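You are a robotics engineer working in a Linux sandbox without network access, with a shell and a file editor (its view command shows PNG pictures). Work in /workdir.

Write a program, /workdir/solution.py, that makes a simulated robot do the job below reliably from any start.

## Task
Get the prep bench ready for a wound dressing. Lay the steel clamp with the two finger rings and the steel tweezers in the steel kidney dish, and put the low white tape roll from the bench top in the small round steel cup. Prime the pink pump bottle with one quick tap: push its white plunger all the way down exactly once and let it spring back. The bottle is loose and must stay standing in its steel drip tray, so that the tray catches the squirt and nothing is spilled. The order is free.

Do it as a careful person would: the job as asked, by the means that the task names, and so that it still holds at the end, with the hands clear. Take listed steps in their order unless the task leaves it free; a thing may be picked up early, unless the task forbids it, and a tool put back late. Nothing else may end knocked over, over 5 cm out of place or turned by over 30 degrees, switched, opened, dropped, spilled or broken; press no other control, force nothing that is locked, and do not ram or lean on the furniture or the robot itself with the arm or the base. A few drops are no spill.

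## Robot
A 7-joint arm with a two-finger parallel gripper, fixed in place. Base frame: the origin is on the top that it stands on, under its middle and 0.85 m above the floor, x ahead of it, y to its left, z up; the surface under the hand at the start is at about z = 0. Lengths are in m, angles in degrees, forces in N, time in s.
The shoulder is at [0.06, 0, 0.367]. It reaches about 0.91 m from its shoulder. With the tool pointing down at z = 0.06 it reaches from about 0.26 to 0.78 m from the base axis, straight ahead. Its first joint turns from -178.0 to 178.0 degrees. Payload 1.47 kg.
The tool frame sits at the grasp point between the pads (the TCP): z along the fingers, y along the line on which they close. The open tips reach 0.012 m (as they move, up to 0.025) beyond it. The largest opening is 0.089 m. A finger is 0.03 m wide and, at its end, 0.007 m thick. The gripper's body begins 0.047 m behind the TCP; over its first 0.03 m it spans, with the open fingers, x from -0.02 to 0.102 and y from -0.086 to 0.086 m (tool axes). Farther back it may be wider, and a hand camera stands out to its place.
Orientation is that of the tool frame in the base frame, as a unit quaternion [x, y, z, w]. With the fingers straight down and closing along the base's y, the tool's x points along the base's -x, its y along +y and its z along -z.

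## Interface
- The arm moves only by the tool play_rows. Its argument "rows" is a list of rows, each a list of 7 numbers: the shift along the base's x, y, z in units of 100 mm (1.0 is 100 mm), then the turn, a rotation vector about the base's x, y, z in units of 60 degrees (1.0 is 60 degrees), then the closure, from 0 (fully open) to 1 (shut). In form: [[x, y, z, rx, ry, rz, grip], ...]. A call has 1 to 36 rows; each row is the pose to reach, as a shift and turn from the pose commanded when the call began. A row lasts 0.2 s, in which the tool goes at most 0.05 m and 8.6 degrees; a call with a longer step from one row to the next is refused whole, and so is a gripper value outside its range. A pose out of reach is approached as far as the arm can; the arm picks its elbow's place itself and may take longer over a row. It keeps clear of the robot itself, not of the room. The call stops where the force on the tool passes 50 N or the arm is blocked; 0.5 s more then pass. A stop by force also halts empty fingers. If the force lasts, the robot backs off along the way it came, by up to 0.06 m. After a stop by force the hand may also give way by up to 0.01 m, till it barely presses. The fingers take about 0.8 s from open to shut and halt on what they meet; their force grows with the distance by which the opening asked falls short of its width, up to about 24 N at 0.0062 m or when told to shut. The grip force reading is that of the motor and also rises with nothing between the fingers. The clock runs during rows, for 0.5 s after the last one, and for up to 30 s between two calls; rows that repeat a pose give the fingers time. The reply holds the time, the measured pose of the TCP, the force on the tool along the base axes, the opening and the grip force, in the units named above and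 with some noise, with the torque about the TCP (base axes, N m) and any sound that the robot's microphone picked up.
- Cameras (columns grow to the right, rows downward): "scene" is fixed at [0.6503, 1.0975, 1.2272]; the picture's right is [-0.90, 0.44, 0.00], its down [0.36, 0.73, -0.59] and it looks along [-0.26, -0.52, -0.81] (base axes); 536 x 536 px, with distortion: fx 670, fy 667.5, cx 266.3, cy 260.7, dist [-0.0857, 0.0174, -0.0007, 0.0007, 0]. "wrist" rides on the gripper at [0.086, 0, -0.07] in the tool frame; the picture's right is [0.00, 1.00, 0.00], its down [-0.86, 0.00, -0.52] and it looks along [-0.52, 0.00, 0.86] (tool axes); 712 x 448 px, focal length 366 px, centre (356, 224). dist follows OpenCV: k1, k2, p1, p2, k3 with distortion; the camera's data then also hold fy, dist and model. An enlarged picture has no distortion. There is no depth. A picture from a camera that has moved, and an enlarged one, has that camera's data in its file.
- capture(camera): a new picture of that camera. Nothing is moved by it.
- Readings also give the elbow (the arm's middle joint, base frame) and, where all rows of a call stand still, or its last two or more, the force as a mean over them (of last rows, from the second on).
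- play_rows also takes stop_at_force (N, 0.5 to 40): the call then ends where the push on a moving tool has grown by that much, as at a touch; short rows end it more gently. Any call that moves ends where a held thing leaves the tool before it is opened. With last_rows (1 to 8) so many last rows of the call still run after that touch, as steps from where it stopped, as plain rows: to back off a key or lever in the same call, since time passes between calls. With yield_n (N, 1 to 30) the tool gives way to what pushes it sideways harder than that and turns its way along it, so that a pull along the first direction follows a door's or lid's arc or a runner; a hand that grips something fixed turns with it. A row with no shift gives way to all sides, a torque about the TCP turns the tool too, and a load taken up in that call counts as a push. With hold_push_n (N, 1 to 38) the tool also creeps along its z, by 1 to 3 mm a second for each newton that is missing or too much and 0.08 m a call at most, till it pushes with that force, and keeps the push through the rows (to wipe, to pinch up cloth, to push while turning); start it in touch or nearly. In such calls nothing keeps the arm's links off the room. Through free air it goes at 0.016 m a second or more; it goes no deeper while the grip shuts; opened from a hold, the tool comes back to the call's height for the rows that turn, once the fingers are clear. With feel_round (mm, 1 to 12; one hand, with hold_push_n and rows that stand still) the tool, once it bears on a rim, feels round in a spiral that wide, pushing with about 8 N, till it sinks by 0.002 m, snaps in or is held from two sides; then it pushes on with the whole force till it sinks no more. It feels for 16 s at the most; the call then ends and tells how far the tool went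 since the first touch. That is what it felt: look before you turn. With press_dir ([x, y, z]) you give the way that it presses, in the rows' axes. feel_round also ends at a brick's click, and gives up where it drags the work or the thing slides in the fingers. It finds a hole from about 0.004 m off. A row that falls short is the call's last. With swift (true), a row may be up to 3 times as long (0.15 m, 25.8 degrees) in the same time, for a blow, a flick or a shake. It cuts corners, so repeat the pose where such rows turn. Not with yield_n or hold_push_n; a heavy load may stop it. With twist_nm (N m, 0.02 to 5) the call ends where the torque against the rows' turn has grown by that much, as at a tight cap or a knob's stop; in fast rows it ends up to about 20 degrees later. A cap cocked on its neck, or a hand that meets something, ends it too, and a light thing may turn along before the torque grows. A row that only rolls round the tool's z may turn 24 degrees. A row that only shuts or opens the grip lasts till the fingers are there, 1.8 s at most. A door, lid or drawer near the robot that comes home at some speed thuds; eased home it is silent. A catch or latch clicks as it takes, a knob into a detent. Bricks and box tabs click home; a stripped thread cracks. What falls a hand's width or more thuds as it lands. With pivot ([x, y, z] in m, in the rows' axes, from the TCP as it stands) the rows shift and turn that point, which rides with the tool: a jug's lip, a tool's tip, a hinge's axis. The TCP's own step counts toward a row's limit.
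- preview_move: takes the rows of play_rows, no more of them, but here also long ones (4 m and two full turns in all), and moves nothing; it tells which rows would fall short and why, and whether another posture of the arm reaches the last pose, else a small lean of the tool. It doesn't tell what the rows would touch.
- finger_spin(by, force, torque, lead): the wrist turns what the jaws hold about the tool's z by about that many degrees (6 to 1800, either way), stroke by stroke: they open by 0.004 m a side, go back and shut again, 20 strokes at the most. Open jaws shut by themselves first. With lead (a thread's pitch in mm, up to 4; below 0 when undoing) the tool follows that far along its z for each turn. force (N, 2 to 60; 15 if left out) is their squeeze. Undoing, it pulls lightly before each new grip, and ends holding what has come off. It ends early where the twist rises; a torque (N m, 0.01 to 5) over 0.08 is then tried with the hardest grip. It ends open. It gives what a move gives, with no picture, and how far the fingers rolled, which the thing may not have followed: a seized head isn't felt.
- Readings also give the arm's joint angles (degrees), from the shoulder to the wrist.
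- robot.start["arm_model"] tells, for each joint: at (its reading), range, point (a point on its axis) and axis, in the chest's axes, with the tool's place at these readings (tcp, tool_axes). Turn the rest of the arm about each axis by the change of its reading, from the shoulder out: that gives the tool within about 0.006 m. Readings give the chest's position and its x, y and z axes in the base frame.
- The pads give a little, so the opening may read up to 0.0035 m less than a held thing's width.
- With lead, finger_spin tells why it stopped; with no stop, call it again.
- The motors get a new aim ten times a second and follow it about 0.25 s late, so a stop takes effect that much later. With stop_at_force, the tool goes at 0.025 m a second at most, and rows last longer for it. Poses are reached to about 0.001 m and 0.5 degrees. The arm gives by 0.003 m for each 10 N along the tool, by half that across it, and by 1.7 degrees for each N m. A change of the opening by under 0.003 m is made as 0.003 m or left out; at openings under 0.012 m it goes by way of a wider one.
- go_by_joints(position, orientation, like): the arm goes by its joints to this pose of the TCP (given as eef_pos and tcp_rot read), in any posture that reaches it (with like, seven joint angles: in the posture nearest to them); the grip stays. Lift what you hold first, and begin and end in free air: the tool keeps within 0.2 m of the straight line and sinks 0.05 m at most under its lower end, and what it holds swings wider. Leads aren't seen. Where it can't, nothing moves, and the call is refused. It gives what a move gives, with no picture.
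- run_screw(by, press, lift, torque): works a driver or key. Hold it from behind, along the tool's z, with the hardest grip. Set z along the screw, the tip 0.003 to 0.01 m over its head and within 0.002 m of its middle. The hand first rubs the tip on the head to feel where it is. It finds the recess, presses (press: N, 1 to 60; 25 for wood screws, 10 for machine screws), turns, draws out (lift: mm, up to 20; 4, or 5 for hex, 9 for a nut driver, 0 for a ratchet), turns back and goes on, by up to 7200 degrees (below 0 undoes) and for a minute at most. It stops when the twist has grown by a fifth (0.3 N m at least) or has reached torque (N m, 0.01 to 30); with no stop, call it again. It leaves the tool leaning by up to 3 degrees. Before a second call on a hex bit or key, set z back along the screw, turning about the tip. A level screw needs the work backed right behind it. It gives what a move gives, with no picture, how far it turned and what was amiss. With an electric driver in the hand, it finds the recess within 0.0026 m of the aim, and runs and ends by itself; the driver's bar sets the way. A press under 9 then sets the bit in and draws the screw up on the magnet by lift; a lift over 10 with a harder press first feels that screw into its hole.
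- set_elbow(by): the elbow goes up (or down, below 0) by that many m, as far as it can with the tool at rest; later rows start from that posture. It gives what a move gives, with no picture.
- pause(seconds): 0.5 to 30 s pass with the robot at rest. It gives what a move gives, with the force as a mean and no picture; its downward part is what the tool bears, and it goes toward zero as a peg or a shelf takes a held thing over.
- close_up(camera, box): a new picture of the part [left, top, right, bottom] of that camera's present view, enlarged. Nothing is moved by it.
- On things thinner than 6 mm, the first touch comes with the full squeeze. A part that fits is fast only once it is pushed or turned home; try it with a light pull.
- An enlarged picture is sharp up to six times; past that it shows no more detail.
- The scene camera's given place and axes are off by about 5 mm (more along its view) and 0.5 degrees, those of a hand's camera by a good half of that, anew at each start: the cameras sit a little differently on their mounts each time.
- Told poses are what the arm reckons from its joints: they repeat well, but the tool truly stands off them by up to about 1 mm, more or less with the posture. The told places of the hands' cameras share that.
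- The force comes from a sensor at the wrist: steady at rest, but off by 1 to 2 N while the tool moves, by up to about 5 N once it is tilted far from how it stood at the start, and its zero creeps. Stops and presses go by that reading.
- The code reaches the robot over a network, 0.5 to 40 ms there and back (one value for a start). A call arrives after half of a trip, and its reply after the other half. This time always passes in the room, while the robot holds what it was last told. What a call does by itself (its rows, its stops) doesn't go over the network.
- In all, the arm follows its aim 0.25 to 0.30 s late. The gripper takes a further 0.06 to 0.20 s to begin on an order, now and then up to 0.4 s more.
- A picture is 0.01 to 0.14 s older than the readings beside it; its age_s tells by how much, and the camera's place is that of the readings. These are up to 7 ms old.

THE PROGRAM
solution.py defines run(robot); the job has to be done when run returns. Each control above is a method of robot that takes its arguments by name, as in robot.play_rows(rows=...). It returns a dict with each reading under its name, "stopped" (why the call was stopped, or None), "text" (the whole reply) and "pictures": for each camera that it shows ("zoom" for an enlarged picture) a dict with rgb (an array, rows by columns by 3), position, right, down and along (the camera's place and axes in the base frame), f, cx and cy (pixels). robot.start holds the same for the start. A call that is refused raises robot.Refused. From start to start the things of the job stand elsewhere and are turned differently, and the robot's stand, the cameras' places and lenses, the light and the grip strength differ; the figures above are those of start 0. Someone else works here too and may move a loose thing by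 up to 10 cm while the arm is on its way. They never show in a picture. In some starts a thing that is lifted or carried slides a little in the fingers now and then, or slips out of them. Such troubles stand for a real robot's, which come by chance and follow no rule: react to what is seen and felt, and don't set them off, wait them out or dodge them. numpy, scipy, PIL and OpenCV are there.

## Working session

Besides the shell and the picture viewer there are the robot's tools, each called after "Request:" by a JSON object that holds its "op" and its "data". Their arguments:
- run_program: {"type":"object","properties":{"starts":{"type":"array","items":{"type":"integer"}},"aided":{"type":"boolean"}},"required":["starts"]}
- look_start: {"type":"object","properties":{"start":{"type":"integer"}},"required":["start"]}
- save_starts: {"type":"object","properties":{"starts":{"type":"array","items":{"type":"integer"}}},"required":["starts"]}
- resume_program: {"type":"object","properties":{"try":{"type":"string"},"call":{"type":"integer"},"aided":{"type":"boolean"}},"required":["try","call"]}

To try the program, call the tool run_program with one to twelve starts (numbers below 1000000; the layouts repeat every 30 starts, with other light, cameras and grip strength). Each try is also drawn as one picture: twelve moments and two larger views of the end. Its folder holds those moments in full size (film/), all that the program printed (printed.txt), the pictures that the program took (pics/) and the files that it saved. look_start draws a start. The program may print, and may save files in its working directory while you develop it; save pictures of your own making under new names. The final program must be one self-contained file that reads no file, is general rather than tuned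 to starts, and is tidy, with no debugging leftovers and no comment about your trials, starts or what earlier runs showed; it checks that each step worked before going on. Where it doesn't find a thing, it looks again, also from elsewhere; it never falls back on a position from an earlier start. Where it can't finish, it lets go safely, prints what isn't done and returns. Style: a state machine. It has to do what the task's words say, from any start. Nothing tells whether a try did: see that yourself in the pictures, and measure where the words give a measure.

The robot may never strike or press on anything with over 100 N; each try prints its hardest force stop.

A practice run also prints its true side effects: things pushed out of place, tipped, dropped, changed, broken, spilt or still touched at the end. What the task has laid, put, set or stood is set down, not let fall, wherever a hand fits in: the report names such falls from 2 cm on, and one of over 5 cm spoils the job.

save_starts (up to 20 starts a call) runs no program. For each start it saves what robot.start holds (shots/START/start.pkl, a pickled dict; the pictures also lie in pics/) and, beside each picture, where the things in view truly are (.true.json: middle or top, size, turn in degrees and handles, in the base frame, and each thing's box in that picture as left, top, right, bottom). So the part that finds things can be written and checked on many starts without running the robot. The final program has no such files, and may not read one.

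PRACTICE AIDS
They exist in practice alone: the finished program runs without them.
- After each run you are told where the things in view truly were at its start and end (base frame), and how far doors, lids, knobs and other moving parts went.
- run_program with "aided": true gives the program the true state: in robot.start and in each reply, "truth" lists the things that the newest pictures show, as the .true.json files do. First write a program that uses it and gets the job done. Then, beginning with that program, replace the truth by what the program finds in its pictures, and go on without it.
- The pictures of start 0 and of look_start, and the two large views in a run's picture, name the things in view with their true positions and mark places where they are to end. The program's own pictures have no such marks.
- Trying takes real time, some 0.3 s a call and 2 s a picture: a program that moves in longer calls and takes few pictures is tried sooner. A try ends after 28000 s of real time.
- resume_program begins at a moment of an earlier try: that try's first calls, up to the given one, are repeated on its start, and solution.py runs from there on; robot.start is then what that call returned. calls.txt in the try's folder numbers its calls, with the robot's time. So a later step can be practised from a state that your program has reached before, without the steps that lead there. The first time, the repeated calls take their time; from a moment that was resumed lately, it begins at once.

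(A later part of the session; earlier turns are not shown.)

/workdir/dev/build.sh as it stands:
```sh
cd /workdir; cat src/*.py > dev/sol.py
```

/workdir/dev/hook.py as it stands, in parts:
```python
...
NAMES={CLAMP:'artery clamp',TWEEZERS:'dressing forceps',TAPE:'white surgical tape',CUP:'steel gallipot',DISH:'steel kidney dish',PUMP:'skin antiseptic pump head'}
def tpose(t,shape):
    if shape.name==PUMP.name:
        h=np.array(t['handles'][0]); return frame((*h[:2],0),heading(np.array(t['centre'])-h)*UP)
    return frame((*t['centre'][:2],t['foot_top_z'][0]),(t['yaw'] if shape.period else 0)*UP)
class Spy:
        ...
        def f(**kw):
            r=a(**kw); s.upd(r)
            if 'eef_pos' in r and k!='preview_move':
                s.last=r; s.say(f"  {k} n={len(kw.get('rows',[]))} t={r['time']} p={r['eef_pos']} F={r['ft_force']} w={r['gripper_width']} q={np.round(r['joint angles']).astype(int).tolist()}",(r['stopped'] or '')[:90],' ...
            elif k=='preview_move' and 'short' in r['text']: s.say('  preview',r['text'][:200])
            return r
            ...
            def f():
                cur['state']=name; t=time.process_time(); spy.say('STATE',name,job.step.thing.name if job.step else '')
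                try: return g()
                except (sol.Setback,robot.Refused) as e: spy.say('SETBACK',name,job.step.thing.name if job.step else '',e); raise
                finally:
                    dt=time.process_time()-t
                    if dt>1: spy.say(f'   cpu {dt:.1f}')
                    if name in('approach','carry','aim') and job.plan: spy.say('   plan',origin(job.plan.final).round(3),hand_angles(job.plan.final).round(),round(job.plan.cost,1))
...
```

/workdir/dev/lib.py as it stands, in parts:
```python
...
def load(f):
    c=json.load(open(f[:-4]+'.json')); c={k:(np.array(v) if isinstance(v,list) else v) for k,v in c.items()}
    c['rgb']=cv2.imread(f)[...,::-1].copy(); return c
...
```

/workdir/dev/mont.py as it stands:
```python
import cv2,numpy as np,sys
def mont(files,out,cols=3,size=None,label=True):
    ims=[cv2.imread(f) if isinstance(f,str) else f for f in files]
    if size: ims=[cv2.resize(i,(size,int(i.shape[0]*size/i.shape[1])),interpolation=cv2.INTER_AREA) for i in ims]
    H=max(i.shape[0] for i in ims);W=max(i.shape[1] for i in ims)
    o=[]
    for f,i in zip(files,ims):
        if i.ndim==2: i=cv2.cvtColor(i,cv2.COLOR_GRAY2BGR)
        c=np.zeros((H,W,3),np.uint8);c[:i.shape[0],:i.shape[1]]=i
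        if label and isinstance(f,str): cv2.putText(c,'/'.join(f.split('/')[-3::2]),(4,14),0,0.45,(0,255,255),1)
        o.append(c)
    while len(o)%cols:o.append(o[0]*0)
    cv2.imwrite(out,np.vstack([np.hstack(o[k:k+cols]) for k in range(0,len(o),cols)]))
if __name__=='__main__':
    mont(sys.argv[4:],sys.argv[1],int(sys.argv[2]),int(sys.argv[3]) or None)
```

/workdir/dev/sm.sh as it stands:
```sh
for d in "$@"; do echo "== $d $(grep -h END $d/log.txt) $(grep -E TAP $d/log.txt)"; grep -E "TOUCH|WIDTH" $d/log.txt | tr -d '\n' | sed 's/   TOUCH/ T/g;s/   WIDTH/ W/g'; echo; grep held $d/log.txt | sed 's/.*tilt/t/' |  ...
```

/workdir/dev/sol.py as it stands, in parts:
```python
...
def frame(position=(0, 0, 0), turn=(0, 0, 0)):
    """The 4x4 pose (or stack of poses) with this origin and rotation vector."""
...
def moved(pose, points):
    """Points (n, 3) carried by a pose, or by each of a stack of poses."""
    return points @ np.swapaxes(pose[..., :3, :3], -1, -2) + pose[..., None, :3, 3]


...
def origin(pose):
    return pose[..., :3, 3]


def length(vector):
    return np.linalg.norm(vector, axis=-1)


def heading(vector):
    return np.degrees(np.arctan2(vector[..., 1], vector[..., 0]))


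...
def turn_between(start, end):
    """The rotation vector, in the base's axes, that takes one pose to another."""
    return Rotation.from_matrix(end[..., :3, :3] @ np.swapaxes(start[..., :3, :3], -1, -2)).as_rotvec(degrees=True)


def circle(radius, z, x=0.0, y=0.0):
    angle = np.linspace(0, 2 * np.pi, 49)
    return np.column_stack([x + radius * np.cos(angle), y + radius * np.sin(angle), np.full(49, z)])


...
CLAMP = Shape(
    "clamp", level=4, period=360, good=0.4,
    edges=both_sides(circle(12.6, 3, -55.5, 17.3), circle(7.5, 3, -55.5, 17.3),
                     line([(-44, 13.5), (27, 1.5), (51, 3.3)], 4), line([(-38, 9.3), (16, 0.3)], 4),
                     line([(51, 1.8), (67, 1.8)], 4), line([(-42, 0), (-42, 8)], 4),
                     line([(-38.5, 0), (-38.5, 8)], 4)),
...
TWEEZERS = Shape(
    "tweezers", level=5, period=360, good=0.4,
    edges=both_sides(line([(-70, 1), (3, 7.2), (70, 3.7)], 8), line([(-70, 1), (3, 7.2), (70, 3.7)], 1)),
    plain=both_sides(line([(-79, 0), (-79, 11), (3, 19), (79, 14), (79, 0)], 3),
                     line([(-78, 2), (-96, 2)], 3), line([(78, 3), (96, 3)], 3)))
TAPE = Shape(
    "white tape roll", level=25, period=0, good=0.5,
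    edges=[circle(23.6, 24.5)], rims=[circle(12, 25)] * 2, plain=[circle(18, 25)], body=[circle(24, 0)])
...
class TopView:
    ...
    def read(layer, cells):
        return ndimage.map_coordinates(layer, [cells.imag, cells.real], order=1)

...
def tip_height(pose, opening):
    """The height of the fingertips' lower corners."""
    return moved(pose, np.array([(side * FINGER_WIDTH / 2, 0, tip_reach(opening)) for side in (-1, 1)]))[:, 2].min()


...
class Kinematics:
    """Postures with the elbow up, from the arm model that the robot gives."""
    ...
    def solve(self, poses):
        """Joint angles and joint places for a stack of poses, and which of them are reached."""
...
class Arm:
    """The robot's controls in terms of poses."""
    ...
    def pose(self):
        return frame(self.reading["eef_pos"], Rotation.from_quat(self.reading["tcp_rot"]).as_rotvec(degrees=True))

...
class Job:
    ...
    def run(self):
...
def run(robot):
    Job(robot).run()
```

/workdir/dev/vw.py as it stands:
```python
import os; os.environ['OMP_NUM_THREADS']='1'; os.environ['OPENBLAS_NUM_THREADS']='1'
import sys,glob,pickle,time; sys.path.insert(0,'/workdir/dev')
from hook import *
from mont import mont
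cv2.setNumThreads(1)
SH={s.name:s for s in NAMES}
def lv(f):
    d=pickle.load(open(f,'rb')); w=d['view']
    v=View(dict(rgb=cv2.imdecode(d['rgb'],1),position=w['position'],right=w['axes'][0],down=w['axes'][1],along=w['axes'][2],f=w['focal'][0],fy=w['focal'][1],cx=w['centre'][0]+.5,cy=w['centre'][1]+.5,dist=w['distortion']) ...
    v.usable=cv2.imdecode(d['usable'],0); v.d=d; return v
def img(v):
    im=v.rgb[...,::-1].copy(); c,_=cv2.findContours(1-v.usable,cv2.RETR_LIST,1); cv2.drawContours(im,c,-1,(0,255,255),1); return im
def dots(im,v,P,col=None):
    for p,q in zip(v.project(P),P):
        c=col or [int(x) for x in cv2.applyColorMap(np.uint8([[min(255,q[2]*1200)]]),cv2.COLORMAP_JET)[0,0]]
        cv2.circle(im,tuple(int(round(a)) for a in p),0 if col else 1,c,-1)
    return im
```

Request:
{"op": "run_program", "data": {"starts": [7,10,11,12,13,14,16,17,18,19], "aided": true}}

```text
start 7: the program crashed; ended at 13 s after 27 calls; force stops 0; side effects: none; picture: runs/012_start7/film.png
truly, at the start (base frame, m): artery clamp middle [0.729, 0.844, 0.003], turned -103.0 degrees; steel kidney dish middle [0.531, 0.405, 0.019], turned 128.0 degrees; dressing forceps middle [0.567, 0.566, 0.004], turned 74.0 degrees; white surgical tape middle [0.567, 0.721, 0.013], turned 19.0 degrees; steel gallipot middle [0.693, 0.461, 0.021], turned 114.0 degrees; skin antiseptic pump head middle [0.296, 0.353, 0.188], slid to -0.0 (shut 0.0, open 0.018); skin antiseptic pump middle [0.283, 0.339, 0.082], turned 135.0 degrees; specimen pot cap middle [0.431, 0.177, 0.063], turned -135.0 degrees; steel instrument tray middle [0.304, 0.361, 0.012], turned -135.0 degrees
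truly, at the end (base frame, m): artery clamp middle [0.729, 0.844, 0.003], turned -103.0 degrees; steel kidney dish middle [0.531, 0.405, 0.019], turned 128.0 degrees; dressing forceps middle [0.567, 0.566, 0.004], turned 74.0 degrees; white surgical tape middle [0.567, 0.721, 0.013], turned 19.0 degrees; steel gallipot middle [0.693, 0.461, 0.021], turned 114.0 degrees; skin antiseptic pump head middle [0.296, 0.353, 0.188], slid to -0.0 (shut 0.0, open 0.018); one percent lidocaine vial middle [0.785, 0.559, 0.03], turned -125.0 degrees; beige surgical tape middle [0.396, 0.552, 0.013], turned 135.0 degrees; dosing pump start key middle [0.757, 0.169, 0.14], slid to -0.0 (shut 0.0, open 0.004); vortex speed dial middle [0.9, 0.44, 0.046], turned to 0.0 degrees (shut 0.0, open 200.0); two percent lidocaine vial middle [0.87, 0.573, 0.03], turned -145.0 degrees; skin antiseptic pump middle [0.283, 0.339, 0.082], turned 135.0 degrees; steel instrument tray middle [0.304, 0.361, 0.012], turned -135.0 degrees; vortex mixer switch middle [0.941, 0.476, 0.046], turned to -7.0 degrees (shut -7.0, open 7.0); saline tank lid middle [0.861, 0.137, 0.323], turned to -0.0 degrees (shut 0.0, open 105.0); dosing pump volume dial middle [0.909, 0.23, 0.1], turned to 0.0 degrees (shut 0.0, open 240.0)
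truly, parts that move: skin antiseptic pump head slides from 0 (shut) to 18 (open) mm: -0 at the start, -0 to -0 on the way, -0 at the end; dosing pump start key slides from 0 (shut) to 4 (open) mm: -0 at the start, -0 to -0 on the way, -0 at the end; saline tank lid turns from 0 (shut) to 105 (open) degrees: -0 at the start, -0 to -0 on the way, -0 at the end; vortex speed dial turns from 0 (shut) to 200 (open) degrees: 0 at the start, 0 to 0 on the way, 0 at the end; vortex mixer switch turns from -7 (shut) to 7 (open) degrees: -7 at the start, -7 to -7 on the way, -7 at the end; dosing pump volume dial turns from 0 (shut) to 240 (open) degrees: 0 at the start, 0 to 0 on the way, 0 at the end
Traceback (most recent call last):
  File "solution.py", line 3, in run
    def run(robot): hook.run(robot,cheat=True)
                    ~~~~~~~~^^^^^^^^^^^^^^^^^^
  File "/workdir/dev/hook.py", line 71, in run
    try: job.run()
         ~~~~~~~^^
  File "/workdir/dev/sol.py", line 869, in run
    state = getattr(self, state.name.lower())()
  File "/workdir/dev/hook.py", line 41, in f
    try: return g()
                ~^^
  File "/workdir/dev/sol.py", line 932, in approach
    if self.head_for(self.planner.grasps(thing, self.planner.places[thing], self.step.goal)):
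                     ~~~~~~~~~~~~~~~~~~~^^^^^^^^^^^^^^^^^^^^^^^^^^^^^^^^^^^^^^^^^^^^^^^^^^^
  File "/workdir/dev/sol.py", line 763, in grasps
    for yaw, pitch in itertools.product(grip.yaws, PITCHES):
                                        ^^^^^^^^^
AttributeError: 'Grip' object has no attribute 'yaws'

start 10: the program crashed; ended at 16 s after 28 calls; force stops 0; side effects: none; picture: runs/012_start10/film.png
truly, at the start (base frame, m): artery clamp middle [0.218, 0.356, 0.003], turned 113.0 degrees; steel kidney dish middle [0.332, 0.638, 0.019], turned -138.0 degrees; dressing forceps middle [0.387, 0.369, 0.004], turned -135.0 degrees; white surgical tape middle [0.343, 0.494, 0.013], turned -71.0 degrees; steel gallipot middle [0.232, 0.504, 0.021], turned -130.0 degrees; skin antiseptic pump head middle [0.587, 0.602, 0.188], slid to -0.0 (shut 0.0, open 0.018)
truly, at the end (base frame, m): artery clamp middle [0.218, 0.356, 0.003], turned 113.0 degrees; steel kidney dish middle [0.332, 0.638, 0.019], turned -138.0 degrees; dressing forceps middle [0.387, 0.369, 0.004], turned -135.0 degrees; white surgical tape middle [0.343, 0.494, 0.013], turned -71.0 degrees; steel gallipot middle [0.232, 0.504, 0.021], turned -130.0 degrees; skin antiseptic pump head middle [0.587, 0.602, 0.188], slid to -0.0 (shut 0.0, open 0.018); beige surgical tape middle [0.488, 0.403, 0.013], turned -45.0 degrees; skin antiseptic pump middle [0.601, 0.615, 0.082], turned -45.0 degrees; one percent lidocaine vial middle [0.099, 0.396, 0.03], turned 55.0 degrees; steel instrument tray middle [0.58, 0.594, 0.012], turned 45.0 degrees
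truly, parts that move: skin antiseptic pump head slides from 0 (shut) to 18 (open) mm: -0 at the start, -0 to -0 on the way, -0 at the end; dosing pump start key slides from 0 (shut) to 4 (open) mm: -0 at the start, -0 to -0 on the way, -0 at the end; saline tank lid turns from 0 (shut) to 105 (open) degrees: -0 at the start, -0 to -0 on the way, -0 at the end; dermatoscope button slides from 0 (shut) to 4 (open) mm: -0 at the start, -0 to -0 on the way, -0 at the end
Traceback (most recent call last):
  File "solution.py", line 3, in run
    def run(robot): hook.run(robot,cheat=True)
                    ~~~~~~~~^^^^^^^^^^^^^^^^^^
  File "/workdir/dev/hook.py", line 71, in run
    try: job.run()
         ~~~~~~~^^
  File "/workdir/dev/sol.py", line 869, in run
    state = getattr(self, state.name.lower())()
  File "/workdir/dev/hook.py", line 41, in f
    try: return g()
                ~^^
  File "/workdir/dev/sol.py", line 932, in approach
    if self.head_for(self.planner.grasps(thing, self.planner.places[thing], self.step.goal)):
                     ~~~~~~~~~~~~~~~~~~~^^^^^^^^^^^^^^^^^^^^^^^^^^^^^^^^^^^^^^^^^^^^^^^^^^^
  File "/workdir/dev/sol.py", line 763, in grasps
    for yaw, pitch in itertools.product(grip.yaws, PITCHES):
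                                        ^^^^^^^^^
AttributeError: 'Grip' object has no attribute 'yaws'

start 11: the program crashed; ended at 17 s after 37 calls; force stops 0; side effects: none; picture: runs/012_start11/film.png
truly, at the start (base frame, m): artery clamp middle [0.189, 0.189, 0.003], turned -35.0 degrees; steel kidney dish middle [0.268, 0.5, 0.019], turned 51.0 degrees; dressing forceps middle [0.427, 0.272, 0.004], turned -139.0 degrees; white surgical tape middle [0.405, 0.473, 0.013], turned -81.0 degrees; steel gallipot middle [0.083, 0.563, 0.021], turned -44.0 degrees; skin antiseptic pump head middle [0.623, 0.566, 0.188], slid to -0.0 (shut 0.0, open 0.018); chlorhexidine bottle middle [-0.018, 0.691, 0.595], turned 42.0 degrees; one percent lidocaine vial middle [0.134, 0.361, 0.03], turned 55.0 degrees; electrode box middle [-0.11, 0.612, 0.585], turned 44.0 degrees; two percent lidocaine vial middle [0.049, 0.346, 0.03], turned 35.0 degrees; vortex speed dial middle [0.019, 0.479, 0.046], turned to 0.0 degrees (shut 0.0, open 200.0); saline tank lid middle [0.058, 0.782, 0.323], turned to -0.0 degrees (shut 0.0, open 105.0); vortex mixer switch middle [-0.022, 0.444, 0.046], turned to -7.0 degrees (shut -7.0, open 7.0)
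truly, at the end (base frame, m): artery clamp middle [0.189, 0.189, 0.003], turned -35.0 degrees; steel kidney dish middle [0.268, 0.5, 0.019], turned 51.0 degrees; dressing forceps middle [0.427, 0.272, 0.004], turned -139.0 degrees; white surgical tape middle [0.405, 0.473, 0.013], turned -81.0 degrees; steel gallipot middle [0.083, 0.563, 0.021], turned -44.0 degrees; skin antiseptic pump head middle [0.623, 0.566, 0.188], slid to -0.0 (shut 0.0, open 0.018); beige surgical tape middle [0.523, 0.368, 0.013], turned -45.0 degrees; one percent lidocaine vial middle [0.134, 0.361, 0.03], turned 55.0 degrees
truly, parts that move: skin antiseptic pump head slides from 0 (shut) to 18 (open) mm: -0 at the start, -0 to -0 on the way, -0 at the end; vortex speed dial turns from 0 (shut) to 200 (open) degrees: 0 at the start, 0 to 0 on the way, 0 at the end; saline tank lid turns from 0 (shut) to 105 (open) degrees: -0 at the start, -0 to -0 on the way, -0 at the end; vortex mixer switch turns from -7 (shut) to 7 (open) degrees: -7 at the start, -7 to -7 on the way, -7 at the end; dosing pump start key slides from 0 (shut) to 4 (open) mm: -0 at the start, -0 to -0 on the way, -0 at the end
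Traceback (most recent call last):
  File "solution.py", line 3, in run
    def run(robot): hook.run(robot,cheat=True)
                    ~~~~~~~~^^^^^^^^^^^^^^^^^^
  File "/workdir/dev/hook.py", line 71, in run
    try: job.run()
         ~~~~~~~^^
  File "/workdir/dev/sol.py", line 869, in run
    state = getattr(self, state.name.lower())()
  File "/workdir/dev/hook.py", line 41, in f
    try: return g()
                ~^^
  File "/workdir/dev/sol.py", line 932, in approach
    if self.head_for(self.planner.grasps(thing, self.planner.places[thing], self.step.goal)):
                     ~~~~~~~~~~~~~~~~~~~^^^^^^^^^^^^^^^^^^^^^^^^^^^^^^^^^^^^^^^^^^^^^^^^^^^
  File "/workdir/dev/sol.py", line 763, in grasps
    for yaw, pitch in itertools.product(grip.yaws, PITCHES):
                                        ^^^^^^^^^
AttributeError: 'Grip' object has no attribute 'yaws'

start 12: the program crashed; ended at 17 s after 30 calls; force stops 0; side effects: none; picture: runs/012_start12/film.png
truly, at the start (base frame, m): artery clamp middle [0.212, -0.051, 0.003], turned 169.0 degrees; steel kidney dish middle [0.6, -0.313, 0.019], turned 121.0 degrees; dressing forceps middle [0.329, -0.315, 0.004], turned -104.0 degrees; white surgical tape middle [0.228, -0.28, 0.013], turned -21.0 degrees; steel gallipot middle [0.479, -0.151, 0.021], turned 20.0 degrees; skin antiseptic pump head middle [0.566, -0.552, 0.188], slid to -0.0 (shut 0.0, open 0.018); beige surgical tape middle [0.368, -0.453, 0.013], turned -135.0 degrees
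truly, at the end (base frame, m): artery clamp middle [0.212, -0.051, 0.003], turned 169.0 degrees; steel kidney dish middle [0.6, -0.313, 0.019], turned 121.0 degrees; dressing forceps middle [0.329, -0.315, 0.004], turned -104.0 degrees; white surgical tape middle [0.228, -0.28, 0.013], turned -21.0 degrees; steel gallipot middle [0.479, -0.151, 0.021], turned 20.0 degrees; skin antiseptic pump head middle [0.566, -0.552, 0.188], slid to -0.0 (shut 0.0, open 0.018); beige surgical tape middle [0.368, -0.453, 0.013], turned -135.0 degrees; one percent lidocaine vial middle [0.361, -0.064, 0.03], turned -35.0 degrees; two percent lidocaine vial middle [0.346, 0.021, 0.03], turned -55.0 degrees; cefazolin vial middle [0.262, 0.064, 0.029], turned -45.0 degrees; vortex speed dial middle [0.479, 0.052, 0.046], turned to 0.0 degrees (shut 0.0, open 200.0)
truly, parts that move: skin antiseptic pump head slides from 0 (shut) to 18 (open) mm: -0 at the start, -0 to -0 on the way, -0 at the end; dosing pump volume dial turns from 0 (shut) to 240 (open) degrees: 0 at the start, 0 to 0 on the way, 0 at the end; vortex speed dial turns from 0 (shut) to 200 (open) degrees: 0 at the start, 0 to 0 on the way, 0 at the end; dosing pump start key slides from 0 (shut) to 4 (open) mm: -0 at the start, -0 to -0 on the way, -0 at the end; vortex mixer switch turns from -7 (shut) to 7 (open) degrees: -7 at the start, -7 to -7 on the way, -7 at the end
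Traceback (most recent call last):
  File "solution.py", line 3, in run
    def run(robot): hook.run(robot,cheat=True)
                    ~~~~~~~~^^^^^^^^^^^^^^^^^^
  File "/workdir/dev/hook.py", line 71, in run
    try: job.run()
         ~~~~~~~^^
  File "/workdir/dev/sol.py", line 869, in run
    state = getattr(self, state.name.lower())()
  File "/workdir/dev/hook.py", line 41, in f
    try: return g()
                ~^^
  File "/workdir/dev/sol.py", line 932, in approach
    if self.head_for(self.planner.grasps(thing, self.planner.places[thing], self.step.goal)):
                     ~~~~~~~~~~~~~~~~~~~^^^^^^^^^^^^^^^^^^^^^^^^^^^^^^^^^^^^^^^^^^^^^^^^^^^
  File "/workdir/dev/sol.py", line 763, in grasps
    for yaw, pitch in itertools.product(grip.yaws, PITCHES):
                                        ^^^^^^^^^
AttributeError: 'Grip' object has no attribute 'yaws'

start 13: the program crashed; ended at 24 s after 40 calls; force stops 0; side effects: none; picture: runs/012_start13/film.png
truly, at the start (base frame, m): artery clamp middle [0.197, -0.006, 0.003], turned -119.0 degrees; steel kidney dish middle [0.728, 0.255, 0.019], turned 96.0 degrees; dressing forceps middle [0.389, 0.098, 0.004], turned -33.0 degrees; white surgical tape middle [0.364, 0.015, 0.013], turned -84.0 degrees; steel gallipot middle [0.312, 0.314, 0.021], turned -49.0 degrees; skin antiseptic pump head middle [0.791, 0.01, 0.188], slid to -0.0 (shut 0.0, open 0.018)
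truly, at the end (base frame, m): artery clamp middle [0.197, -0.006, 0.003], turned -119.0 degrees; steel kidney dish middle [0.728, 0.255, 0.019], turned 96.0 degrees; dressing forceps middle [0.389, 0.098, 0.004], turned -33.0 degrees; white surgical tape middle [0.364, 0.015, 0.013], turned -84.0 degrees; steel gallipot middle [0.312, 0.314, 0.021], turned -49.0 degrees; skin antiseptic pump head middle [0.791, 0.01, 0.188], slid to -0.0 (shut 0.0, open 0.018); one percent lidocaine vial middle [0.3, 0.21, 0.03], turned 10.0 degrees; two percent lidocaine vial middle [0.23, 0.26, 0.03], turned -10.0 degrees; cefazolin vial middle [0.14, 0.23, 0.029], turned 0.0 degrees; vortex speed dial middle [0.302, 0.375, 0.046], turned to 0.0 degrees (shut 0.0, open 200.0); vortex mixer switch middle [0.248, 0.379, 0.046], turned to -7.0 degrees (shut -7.0, open 7.0); beige surgical tape middle [0.58, -0.06, 0.013], turned -90.0 degrees; vortex mixer middle [0.28, 0.455, 0.062], turned 0.0 degrees
truly, parts that move: skin antiseptic pump head slides from 0 (shut) to 18 (open) mm: -0 at the start, -0 to -0 on the way, -0 at the end; dosing pump start key slides from 0 (shut) to 4 (open) mm: -0 at the start, -0 to -0 on the way, -0 at the end; saline tank lid turns from 0 (shut) to 105 (open) degrees: -0 at the start, -0 to -0 on the way, -0 at the end; vortex speed dial turns from 0 (shut) to 200 (open) degrees: 0 at the start, 0 to 0 on the way, 0 at the end; label printer lid turns from 0 (shut) to 100 (open) degrees: -0 at the start, -0 to -0 on the way, -0 at the end; label print key slides from 0 (shut) to 4 (open) mm: -0 at the start, -0 to -0 on the way, -0 at the end; dermatoscope button slides from 0 (shut) to 4 (open) mm: -0 at the start, -0 to -0 on the way, -0 at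 the end; vortex mixer switch turns from -7 (shut) to 7 (open) degrees: -7 at the start, -7 to -7 on the way, -7 at the end
Traceback (most recent call last):
  File "solution.py", line 3, in run
    def run(robot): hook.run(robot,cheat=True)
                    ~~~~~~~~^^^^^^^^^^^^^^^^^^
  File "/workdir/dev/hook.py", line 71, in run
    try: job.run()
         ~~~~~~~^^
  File "/workdir/dev/sol.py", line 869, in run
    state = getattr(self, state.name.lower())()
  File "/workdir/dev/hook.py", line 41, in f
    try: return g()
                ~^^
  File "/workdir/dev/sol.py", line 932, in approach
    if self.head_for(self.planner.grasps(thing, self.planner.places[thing], self.step.goal)):
                     ~~~~~~~~~~~~~~~~~~~^^^^^^^^^^^^^^^^^^^^^^^^^^^^^^^^^^^^^^^^^^^^^^^^^^^
  File "/workdir/dev/sol.py", line 763, in grasps
    for yaw, pitch in itertools.product(grip.yaws, PITCHES):
                                        ^^^^^^^^^
AttributeError: 'Grip' object has no attribute 'yaws'

start 14: the program crashed; ended at 15 s after 35 calls; force stops 0; side effects: none; picture: runs/012_start14/film.png
truly, at the start (base frame, m): artery clamp middle [0.257, 0.206, 0.003], turned -171.0 degrees; steel kidney dish middle [0.297, 0.519, 0.019], turned -136.0 degrees; dressing forceps middle [0.368, 0.306, 0.004], turned 8.0 degrees; white surgical tape middle [0.317, 0.404, 0.013], turned -2.0 degrees; steel gallipot middle [0.153, 0.378, 0.021], turned 49.0 degrees; skin antiseptic pump head middle [0.552, 0.566, 0.188], slid to -0.0 (shut 0.0, open 0.018)
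truly, at the end (base frame, m): artery clamp middle [0.257, 0.206, 0.003], turned -171.0 degrees; steel kidney dish middle [0.297, 0.519, 0.019], turned -136.0 degrees; dressing forceps middle [0.368, 0.306, 0.004], turned 8.0 degrees; white surgical tape middle [0.317, 0.404, 0.013], turned -2.0 degrees; steel gallipot middle [0.153, 0.378, 0.021], turned 49.0 degrees; skin antiseptic pump head middle [0.552, 0.566, 0.188], slid to -0.0 (shut 0.0, open 0.018); beige surgical tape middle [0.452, 0.368, 0.013], turned -45.0 degrees; one percent lidocaine vial middle [0.063, 0.361, 0.03], turned 55.0 degrees
truly, parts that move: skin antiseptic pump head slides from 0 (shut) to 18 (open) mm: -0 at the start, -0 to -0 on the way, -0 at the end; dermatoscope button slides from 0 (shut) to 4 (open) mm: -0 at the start, -0 to -0 on the way, -0 at the end; vortex speed dial turns from 0 (shut) to 200 (open) degrees: 0 at the start, 0 to 0 on the way, 0 at the end
Traceback (most recent call last):
  File "solution.py", line 3, in run
    def run(robot): hook.run(robot,cheat=True)
                    ~~~~~~~~^^^^^^^^^^^^^^^^^^
  File "/workdir/dev/hook.py", line 71, in run
    try: job.run()
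         ~~~~~~~^^
  File "/workdir/dev/sol.py", line 869, in run
    state = getattr(self, state.name.lower())()
  File "/workdir/dev/hook.py", line 41, in f
    try: return g()
                ~^^
  File "/workdir/dev/sol.py", line 932, in approach
    if self.head_for(self.planner.grasps(thing, self.planner.places[thing], self.step.goal)):
                     ~~~~~~~~~~~~~~~~~~~^^^^^^^^^^^^^^^^^^^^^^^^^^^^^^^^^^^^^^^^^^^^^^^^^^^
  File "/workdir/dev/sol.py", line 763, in grasps
    for yaw, pitch in itertools.product(grip.yaws, PITCHES):
                                        ^^^^^^^^^
AttributeError: 'Grip' object has no attribute 'yaws'

start 16: the program crashed; ended at 16 s after 28 calls; force stops 0; side effects: none; picture: runs/012_start16/film.png
truly, at the start (base frame, m): artery clamp middle [0.112, 0.151, 0.003], turned 113.0 degrees; steel kidney dish middle [0.351, 0.555, 0.019], turned -104.0 degrees; dressing forceps middle [0.341, 0.289, 0.004], turned 107.0 degrees; white surgical tape middle [0.215, 0.334, 0.013], turned -55.0 degrees; steel gallipot middle [0.208, 0.443, 0.021], turned 57.0 degrees; skin antiseptic pump head middle [0.587, 0.531, 0.188], slid to -0.0 (shut 0.0, open 0.018)
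truly, at the end (base frame, m): artery clamp middle [0.112, 0.151, 0.003], turned 113.0 degrees; steel kidney dish middle [0.351, 0.555, 0.019], turned -104.0 degrees; dressing forceps middle [0.341, 0.289, 0.004], turned 107.0 degrees; white surgical tape middle [0.215, 0.334, 0.013], turned -55.0 degrees; steel gallipot middle [0.208, 0.443, 0.021], turned 57.0 degrees; skin antiseptic pump head middle [0.587, 0.531, 0.188], slid to -0.0 (shut 0.0, open 0.018); beige surgical tape middle [0.488, 0.333, 0.013], turned -45.0 degrees; skin antiseptic pump middle [0.601, 0.545, 0.082], turned -45.0 degrees; steel instrument tray middle [0.58, 0.523, 0.012], turned 45.0 degrees
truly, parts that move: skin antiseptic pump head slides from 0 (shut) to 18 (open) mm: -0 at the start, -0 to -0 on the way, -0 at the end; dosing pump start key slides from 0 (shut) to 4 (open) mm: -0 at the start, -0 to -0 on the way, -0 at the end; dermatoscope button slides from 0 (shut) to 4 (open) mm: -0 at the start, -0 to -0 on the way, -0 at the end; saline tank lid turns from 0 (shut) to 105 (open) degrees: -0 at the start, -0 to -0 on the way, -0 at the end
Traceback (most recent call last):
  File "solution.py", line 3, in run
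    def run(robot): hook.run(robot,cheat=True)
                    ~~~~~~~~^^^^^^^^^^^^^^^^^^
  File "/workdir/dev/hook.py", line 71, in run
    try: job.run()
         ~~~~~~~^^
  File "/workdir/dev/sol.py", line 869, in run
    state = getattr(self, state.name.lower())()
  File "/workdir/dev/hook.py", line 41, in f
    try: return g()
                ~^^
  File "/workdir/dev/sol.py", line 932, in approach
    if self.head_for(self.planner.grasps(thing, self.planner.places[thing], self.step.goal)):
                     ~~~~~~~~~~~~~~~~~~~^^^^^^^^^^^^^^^^^^^^^^^^^^^^^^^^^^^^^^^^^^^^^^^^^^^
  File "/workdir/dev/sol.py", line 763, in grasps
    for yaw, pitch in itertools.product(grip.yaws, PITCHES):
                                        ^^^^^^^^^
AttributeError: 'Grip' object has no attribute 'yaws'

start 17: the program crashed; ended at 14 s after 27 calls; force stops 0; side effects: none; picture: runs/012_start17/film.png
truly, at the start (base frame, m): artery clamp middle [0.193, 0.214, 0.003], turned 33.0 degrees; steel kidney dish middle [0.285, 0.593, 0.019], turned 47.0 degrees; dressing forceps middle [0.097, 0.269, 0.004], turned -116.0 degrees; white surgical tape middle [0.318, 0.489, 0.013], turned 162.0 degrees; steel gallipot middle [-0.004, 0.431, 0.021], turned 57.0 degrees; skin antiseptic pump head middle [0.552, 0.566, 0.188], slid to -0.0 (shut 0.0, open 0.018); chlorhexidine bottle middle [-0.089, 0.691, 0.595], turned 42.0 degrees; one percent lidocaine vial middle [0.064, 0.361, 0.03], turned 55.0 degrees; two percent lidocaine vial middle [-0.021, 0.346, 0.03], turned 35.0 degrees; vortex speed dial middle [-0.052, 0.479, 0.046], turned to 0.0 degrees (shut 0.0, open 200.0); vortex mixer switch middle [-0.093, 0.444, 0.046], turned to -7.0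 degrees (shut -7.0, open 7.0); saline tank lid middle [-0.013, 0.782, 0.323], turned to -0.0 degrees (shut 0.0, open 105.0); cefazolin vial middle [-0.064, 0.262, 0.029], turned 45.0 degrees
truly, at the end (base frame, m): artery clamp middle [0.193, 0.214, 0.003], turned 33.0 degrees; steel kidney dish middle [0.285, 0.593, 0.019], turned 47.0 degrees; dressing forceps middle [0.097, 0.269, 0.004], turned -116.0 degrees; white surgical tape middle [0.318, 0.489, 0.013], turned 162.0 degrees; steel gallipot middle [-0.004, 0.431, 0.021], turned 57.0 degrees; skin antiseptic pump head middle [0.552, 0.566, 0.188], slid to -0.0 (shut 0.0, open 0.018); one percent lidocaine vial middle [0.064, 0.361, 0.03], turned 55.0 degrees; two percent lidocaine vial middle [-0.021, 0.346, 0.03], turned 35.0 degrees; cefazolin vial middle [-0.064, 0.262, 0.029], turned 45.0 degrees; vortex speed dial middle [-0.052, 0.479, 0.046], turned to 0.0 degrees (shut 0.0, open 200.0); vortex mixer switch middle [-0.093, 0.444, 0.046], turned to -7.0 degrees (shut -7.0, open 7.0); beige surgical tape middle [0.453, 0.368, 0.013], turned -45.0 degrees; analyser run key middle [-0.209, 0.343, 0.055], slid to -0.0 (shut 0.0, open 0.004)
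truly, parts that move: skin antiseptic pump head slides from 0 (shut) to 18 (open) mm: -0 at the start, -0 to -0 on the way, -0 at the end; vortex speed dial turns from 0 (shut) to 200 (open) degrees: 0 at the start, 0 to 0 on the way, 0 at the end; vortex mixer switch turns from -7 (shut) to 7 (open) degrees: -7 at the start, -7 to -7 on the way, -7 at the end; saline tank lid turns from 0 (shut) to 105 (open) degrees: -0 at the start, -0 to -0 on the way, -0 at the end; dosing pump start key slides from 0 (shut) to 4 (open) mm: -0 at the start, -0 to -0 on the way, -0 at the end; dermatoscope button slides from 0 (shut) to 4 (open) mm: -0 at the start, -0 to -0 on the way, -0 at the end; analyser run key slides from 0 (shut) to 4 (open) mm: -0 at the start, -0 to -0 on the way, -0 at the end; top drug drawer slides from 0 (shut) to 400 (open) mm: 0 at the start, 0 to 0 on the way, 0 at the end
Traceback (most recent call last):
  File "solution.py", line 3, in run
    def run(robot): hook.run(robot,cheat=True)
                    ~~~~~~~~^^^^^^^^^^^^^^^^^^
  File "/workdir/dev/hook.py", line 71, in run
    try: job.run()
         ~~~~~~~^^
  File "/workdir/dev/sol.py", line 869, in run
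    state = getattr(self, state.name.lower())()
  File "/workdir/dev/hook.py", line 41, in f
    try: return g()
                ~^^
  File "/workdir/dev/sol.py", line 932, in approach
    if self.head_for(self.planner.grasps(thing, self.planner.places[thing], self.step.goal)):
                     ~~~~~~~~~~~~~~~~~~~^^^^^^^^^^^^^^^^^^^^^^^^^^^^^^^^^^^^^^^^^^^^^^^^^^^
  File "/workdir/dev/sol.py", line 763, in grasps
    for yaw, pitch in itertools.product(grip.yaws, PITCHES):
                                        ^^^^^^^^^
AttributeError: 'Grip' object has no attribute 'yaws'

start 18: the program crashed; ended at 11 s after 27 calls; force stops 0; side effects: none; picture: runs/012_start18/film.png
truly, at the start (base frame, m): artery clamp middle [0.267, -0.004, 0.003], turned -101.0 degrees; steel kidney dish middle [0.621, 0.186, 0.019], turned 22.0 degrees; dressing forceps middle [0.518, 0.016, 0.004], turned -78.0 degrees; white surgical tape middle [0.398, -0.075, 0.013], turned -40.0 degrees; steel gallipot middle [0.404, 0.291, 0.021], turned -109.0 degrees; skin antiseptic pump head middle [0.841, 0.01, 0.188], slid to -0.0 (shut 0.0, open 0.018); saline tank lid middle [0.594, 0.562, 0.323], turned to -0.0 degrees (shut 0.0, open 105.0); chlorhexidine bottle middle [0.476, 0.551, 0.595], turned -3.0 degrees; dosing pump start key middle [0.645, 0.466, 0.14], slid to -0.0 (shut 0.0, open 0.004); electrode box middle [0.355, 0.561, 0.585], turned -1.0 degrees; vortex speed dial middle [0.352, 0.375, 0.046], turned to 0.0 degrees (shut 0.0, open 200.0); one percent lidocaine vial middle [0.35, 0.21, 0.03], turned 10.0 degrees; hand rub bottle middle [0.586, 0.565, 0.61], turned 11.0 degrees; dosing pump volume dial middle [0.495, 0.53, 0.1], turned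 to 0.0 degrees (shut 0.0, open 240.0); vortex mixer switch middle [0.298, 0.379, 0.046], turned to -7.0 degrees (shut -7.0, open 7.0); two percent lidocaine vial middle [0.28, 0.26, 0.03], turned -10.0 degrees
truly, at the end (base frame, m): artery clamp middle [0.267, -0.004, 0.003], turned -101.0 degrees; steel kidney dish middle [0.621, 0.186, 0.019], turned 22.0 degrees; dressing forceps middle [0.518, 0.016, 0.004], turned -78.0 degrees; white surgical tape middle [0.398, -0.075, 0.013], turned -40.0 degrees; steel gallipot middle [0.404, 0.291, 0.021], turned -109.0 degrees; skin antiseptic pump head middle [0.841, 0.01, 0.188], slid to -0.0 (shut 0.0, open 0.018); beige surgical tape middle [0.63, -0.06, 0.013], turned -90.0 degrees; one percent lidocaine vial middle [0.35, 0.21, 0.03], turned 10.0 degrees; skin antiseptic pump middle [0.86, 0.01, 0.082], turned -90.0 degrees; steel instrument tray middle [0.83, 0.01, 0.012], turned 0.0 degrees
truly, parts that move: skin antiseptic pump head slides from 0 (shut) to 18 (open) mm: -0 at the start, -0 to -0 on the way, -0 at the end; saline tank lid turns from 0 (shut) to 105 (open) degrees: -0 at the start, -0 to -0 on the way, -0 at the end; dosing pump start key slides from 0 (shut) to 4 (open) mm: -0 at the start, -0 to -0 on the way, -0 at the end; vortex speed dial turns from 0 (shut) to 200 (open) degrees: 0 at the start, 0 to 0 on the way, 0 at the end; dosing pump volume dial turns from 0 (shut) to 240 (open) degrees: 0 at the start, 0 to 0 on the way, 0 at the end; vortex mixer switch turns from -7 (shut) to 7 (open) degrees: -7 at the start, -7 to -7 on the way, -7 at the end
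Traceback (most recent call last):
  File "solution.py", line 3, in run
    def run(robot): hook.run(robot,cheat=True)
                    ~~~~~~~~^^^^^^^^^^^^^^^^^^
  File "/workdir/dev/hook.py", line 71, in run
    try: job.run()
         ~~~~~~~^^
  File "/workdir/dev/sol.py", line 869, in run
    state = getattr(self, state.name.lower())()
  File "/workdir/dev/hook.py", line 41, in f
    try: return g()
                ~^^
  File "/workdir/dev/sol.py", line 932, in approach
    if self.head_for(self.planner.grasps(thing, self.planner.places[thing], self.step.goal)):
                     ~~~~~~~~~~~~~~~~~~~^^^^^^^^^^^^^^^^^^^^^^^^^^^^^^^^^^^^^^^^^^^^^^^^^^^
  File "/workdir/dev/sol.py", line 763, in grasps
    for yaw, pitch in itertools.product(grip.yaws, PITCHES):
                                        ^^^^^^^^^
AttributeError: 'Grip' object has no attribute 'yaws'

start 19: the program crashed; ended at 9 s after 28 calls; force stops 0; side effects: none; picture: runs/012_start19/film.png
truly, at the start (base frame, m): artery clamp middle [0.22, 0.249, 0.003], turned 138.0 degrees; steel kidney dish middle [0.259, 0.484, 0.019], turned 24.0 degrees; dressing forceps middle [0.298, 0.348, 0.004], turned 58.0 degrees; white surgical tape middle [0.45, 0.403, 0.013], turned -170.0 degrees; steel gallipot middle [0.035, 0.406, 0.021], turned 34.0 degrees; skin antiseptic pump head middle [0.587, 0.531, 0.188], slid to -0.0 (shut 0.0, open 0.018); beige surgical tape middle [0.488, 0.333, 0.013], turned -45.0 degrees
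truly, at the end (base frame, m): artery clamp middle [0.22, 0.249, 0.003], turned 138.0 degrees; steel kidney dish middle [0.259, 0.484, 0.019], turned 24.0 degrees; dressing forceps middle [0.298, 0.348, 0.004], turned 58.0 degrees; white surgical tape middle [0.45, 0.403, 0.013], turned -170.0 degrees; steel gallipot middle [0.035, 0.406, 0.021], turned 34.0 degrees; skin antiseptic pump head middle [0.587, 0.531, 0.188], slid to -0.0 (shut 0.0, open 0.018); beige surgical tape middle [0.488, 0.333, 0.013], turned -45.0 degrees; one percent lidocaine vial middle [0.099, 0.325, 0.03], turned 55.0 degrees; skin antiseptic pump middle [0.601, 0.545, 0.082], turned -45.0 degrees; two percent lidocaine vial middle [0.014, 0.311, 0.03], turned 35.0 degrees; steel instrument tray middle [0.58, 0.523, 0.012], turned 45.0 degrees; vortex speed dial middle [-0.017, 0.443, 0.046], turned to 0.0 degrees (shut 0.0, open 200.0)
truly, parts that move: skin antiseptic pump head slides from 0 (shut) to 18 (open) mm: -0 at the start, -0 to -0 on the way, -0 at the end; dosing pump start key slides from 0 (shut) to 4 (open) mm: -0 at the start, -0 to -0 on the way, -0 at the end; vortex speed dial turns from 0 (shut) to 200 (open) degrees: 0 at the start, 0 to 0 on the way, 0 at the end; vortex mixer switch turns from -7 (shut) to 7 (open) degrees: -7 at the start, -7 to -7 on the way, -7 at the end
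Traceback (most recent call last):
  File "solution.py", line 3, in run
    def run(robot): hook.run(robot,cheat=True)
                    ~~~~~~~~^^^^^^^^^^^^^^^^^^
  File "/workdir/dev/hook.py", line 71, in run
    try: job.run()
         ~~~~~~~^^
  File "/workdir/dev/sol.py", line 869, in run
    state = getattr(self, state.name.lower())()
  File "/workdir/dev/hook.py", line 41, in f
    try: return g()
                ~^^
  File "/workdir/dev/sol.py", line 932, in approach
    if self.head_for(self.planner.grasps(thing, self.planner.places[thing], self.step.goal)):
                     ~~~~~~~~~~~~~~~~~~~^^^^^^^^^^^^^^^^^^^^^^^^^^^^^^^^^^^^^^^^^^^^^^^^^^^
  File "/workdir/dev/sol.py", line 763, in grasps
    for yaw, pitch in itertools.product(grip.yaws, PITCHES):
                                        ^^^^^^^^^
AttributeError: 'Grip' object has no attribute 'yaws'
```

```bash
cd /workdir && sh dev/sm.sh runs/012_*
```

```text
== runs/012_start10 END 16.2 cpu 2 


== runs/012_start11 END 16.6 cpu 3 


== runs/012_start12 END 16.5 cpu 2 


== runs/012_start13 END 24.2 cpu 3 


== runs/012_start14 END 14.6 cpu 3 


== runs/012_start16 END 15.6 cpu 2 


== runs/012_start17 END 14.1 cpu 2 


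== runs/012_start18 END 10.6 cpu 2 


== runs/012_start19 END 9.4 cpu 2 


== runs/012_start7 END 12.5 cpu 2 
```

```bash
cd /workdir && rm -rf runs/012_*/views && sed -i 's/in itertools.product(grip.yaws, PITCHES):/in grip.stances:/' src/60_planner.py && sh dev/build.sh && cat > dev/fake.py <<'E'
"""kinematic stand-in for smoke tests: python3 dev/fake.py starts..."""
from vw import *
import json,copy,hook
class Fake:
    class Refused(Exception): pass
    def __init__(s,n):
        s.start=pickle.load(open(f'/workdir/shots/{n}/start.pkl','rb')); s.T=json.load(open(f'/workdir/shots/{n}/pics/000_scene.true.json'))['things']; s.start['truth']=copy.deepcopy(s.T)
        s.pose=Arm(s).pose; s.w=0.089; s.t=0; s.held=None; s.K=Kinematics(s.start)
    def r(s,stop=None):
        return dict(stopped=stop,text='',time=round(s.t,1),eef_pos=origin(s.pose).round(4).tolist(),tcp_rot=Rotation.from_matrix(s.pose[:3,:3]).as_quat().tolist(),ft_force=[0,0,20],gripper_width=round(s.w,4),**{'joint angles':s.K.solve(s.pose[None])[0][0].tolist()})
    def play_rows(s,rows,stop_at_force=None,swift=False):
        assert 1<=len(rows)<=36; R=np.array(rows); assert (R[:,6]>=0).all() and (R[:,6]<=1).all(); P=frame(origin(s.pose)+R[:,:3]*.1,R[:,3:6]*60)@frame(-origin(s.pose))@s.pose; Q=np.concatenate([s.pose[None],P]); k=3 if swift else 1
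        assert length(np.diff(origin(Q),axis=0)).max()<.05*k and length(turn_between(Q[:-1],Q[1:])).max()<8.6*k
        stop=None; s.t+=.5
        for p in P:
            s.pose=p; s.t+=.2
            if stop_at_force and tip_height(p,s.w)<(0.004 if s.held else 0.0005): stop='changed by as much as was asked'; break
        w=0.089*(1-R[-1,6]); tip=moved(s.pose,np.array([[0,0,.025]]))[0]
        if s.held:
            t,seat=s.held; p=s.pose@seat; t['centre']=[*origin(p)[:2].round(3).tolist(),0.01]; t['yaw']=float(heading(p[:3,0])); t['foot_top_z']=[float(p[2,3]) if w==0 else 0.002,0]
            if w>s.w: s.held=None; s.w=w
        elif w==0 and tip[2]<0.035:
            sh,t=min(((sh,t) for sh in(CLAMP,TWEEZERS,TAPE) for t in s.T if t['name']==NAMES[sh]),key=lambda a:length(moved(tpose(a[1],a[0]),a[0].body)-tip).min())
            s.held=(t,np.linalg.inv(s.pose)@tpose(t,sh)); s.w-=0.026
        else: s.w=w
        return s.r(stop)
    def preview_move(s,rows): assert len(rows)<=36; return dict(text='ok')
    def set_elbow(s,by): return s.r()
    def pause(s,seconds): return s.r()
    def capture(s,camera): return dict(pictures={camera:s.start['pictures'][camera]},truth=copy.deepcopy(s.T))
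    def close_up(s,camera,box): return dict(pictures={'zoom':s.start['pictures'][camera]},truth=copy.deepcopy(s.T))
def one(n):
    os.makedirs(f'/tmp/f{n}',exist_ok=True); os.chdir(f'/tmp/f{n}'); f=Fake(n)
    V=[circle(0.015,0.06,*t['centre'][:2]) for t in f.T if 'vial' in t['name']]
    sol.standing_points=lambda v:np.vstack([np.empty((0,3))]+V)
    import io,contextlib; o=io.StringIO()
    with contextlib.redirect_stdout(o): hook.run(f,cheat=True,save=False)
    L=open('log.txt').read(); return f"{n} grasps {L.count('STATE grasp')} t={f.t:.0f} "+'|'.join(dict.fromkeys(o.getvalue().splitlines()))[:300]
if __name__=='__main__':
    from multiprocessing import Pool
    with Pool(2) as p:
        for o in p.imap(one,[int(a) for a in sys.argv[1:]]): print(o,flush=True)
E
time python3 dev/fake.py 7 10 11 12 13 15 16 17 2>&1 | tail -20
```

```text
7 grasps 1 t=129 setback State.APPROACH no clear way to reach the place|Not done: clamp no clear way to reach the place|Not done: white tape roll no clear way to reach the place
10 grasps 3 t=121 
11 grasps 3 t=136 
12 grasps 3 t=135 
13 grasps 3 t=172 
15 grasps 0 t=136 setback State.APPROACH no clear way to reach the place|Not done: tweezers no clear way to reach the place|Not done: clamp no clear way to reach the place|Not done: white tape roll no clear way to reach the place
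16 grasps 4 t=145 
17 grasps 3 t=147 
real	0m29.653s
user	0m57.235s
sys	0m0.809s
```

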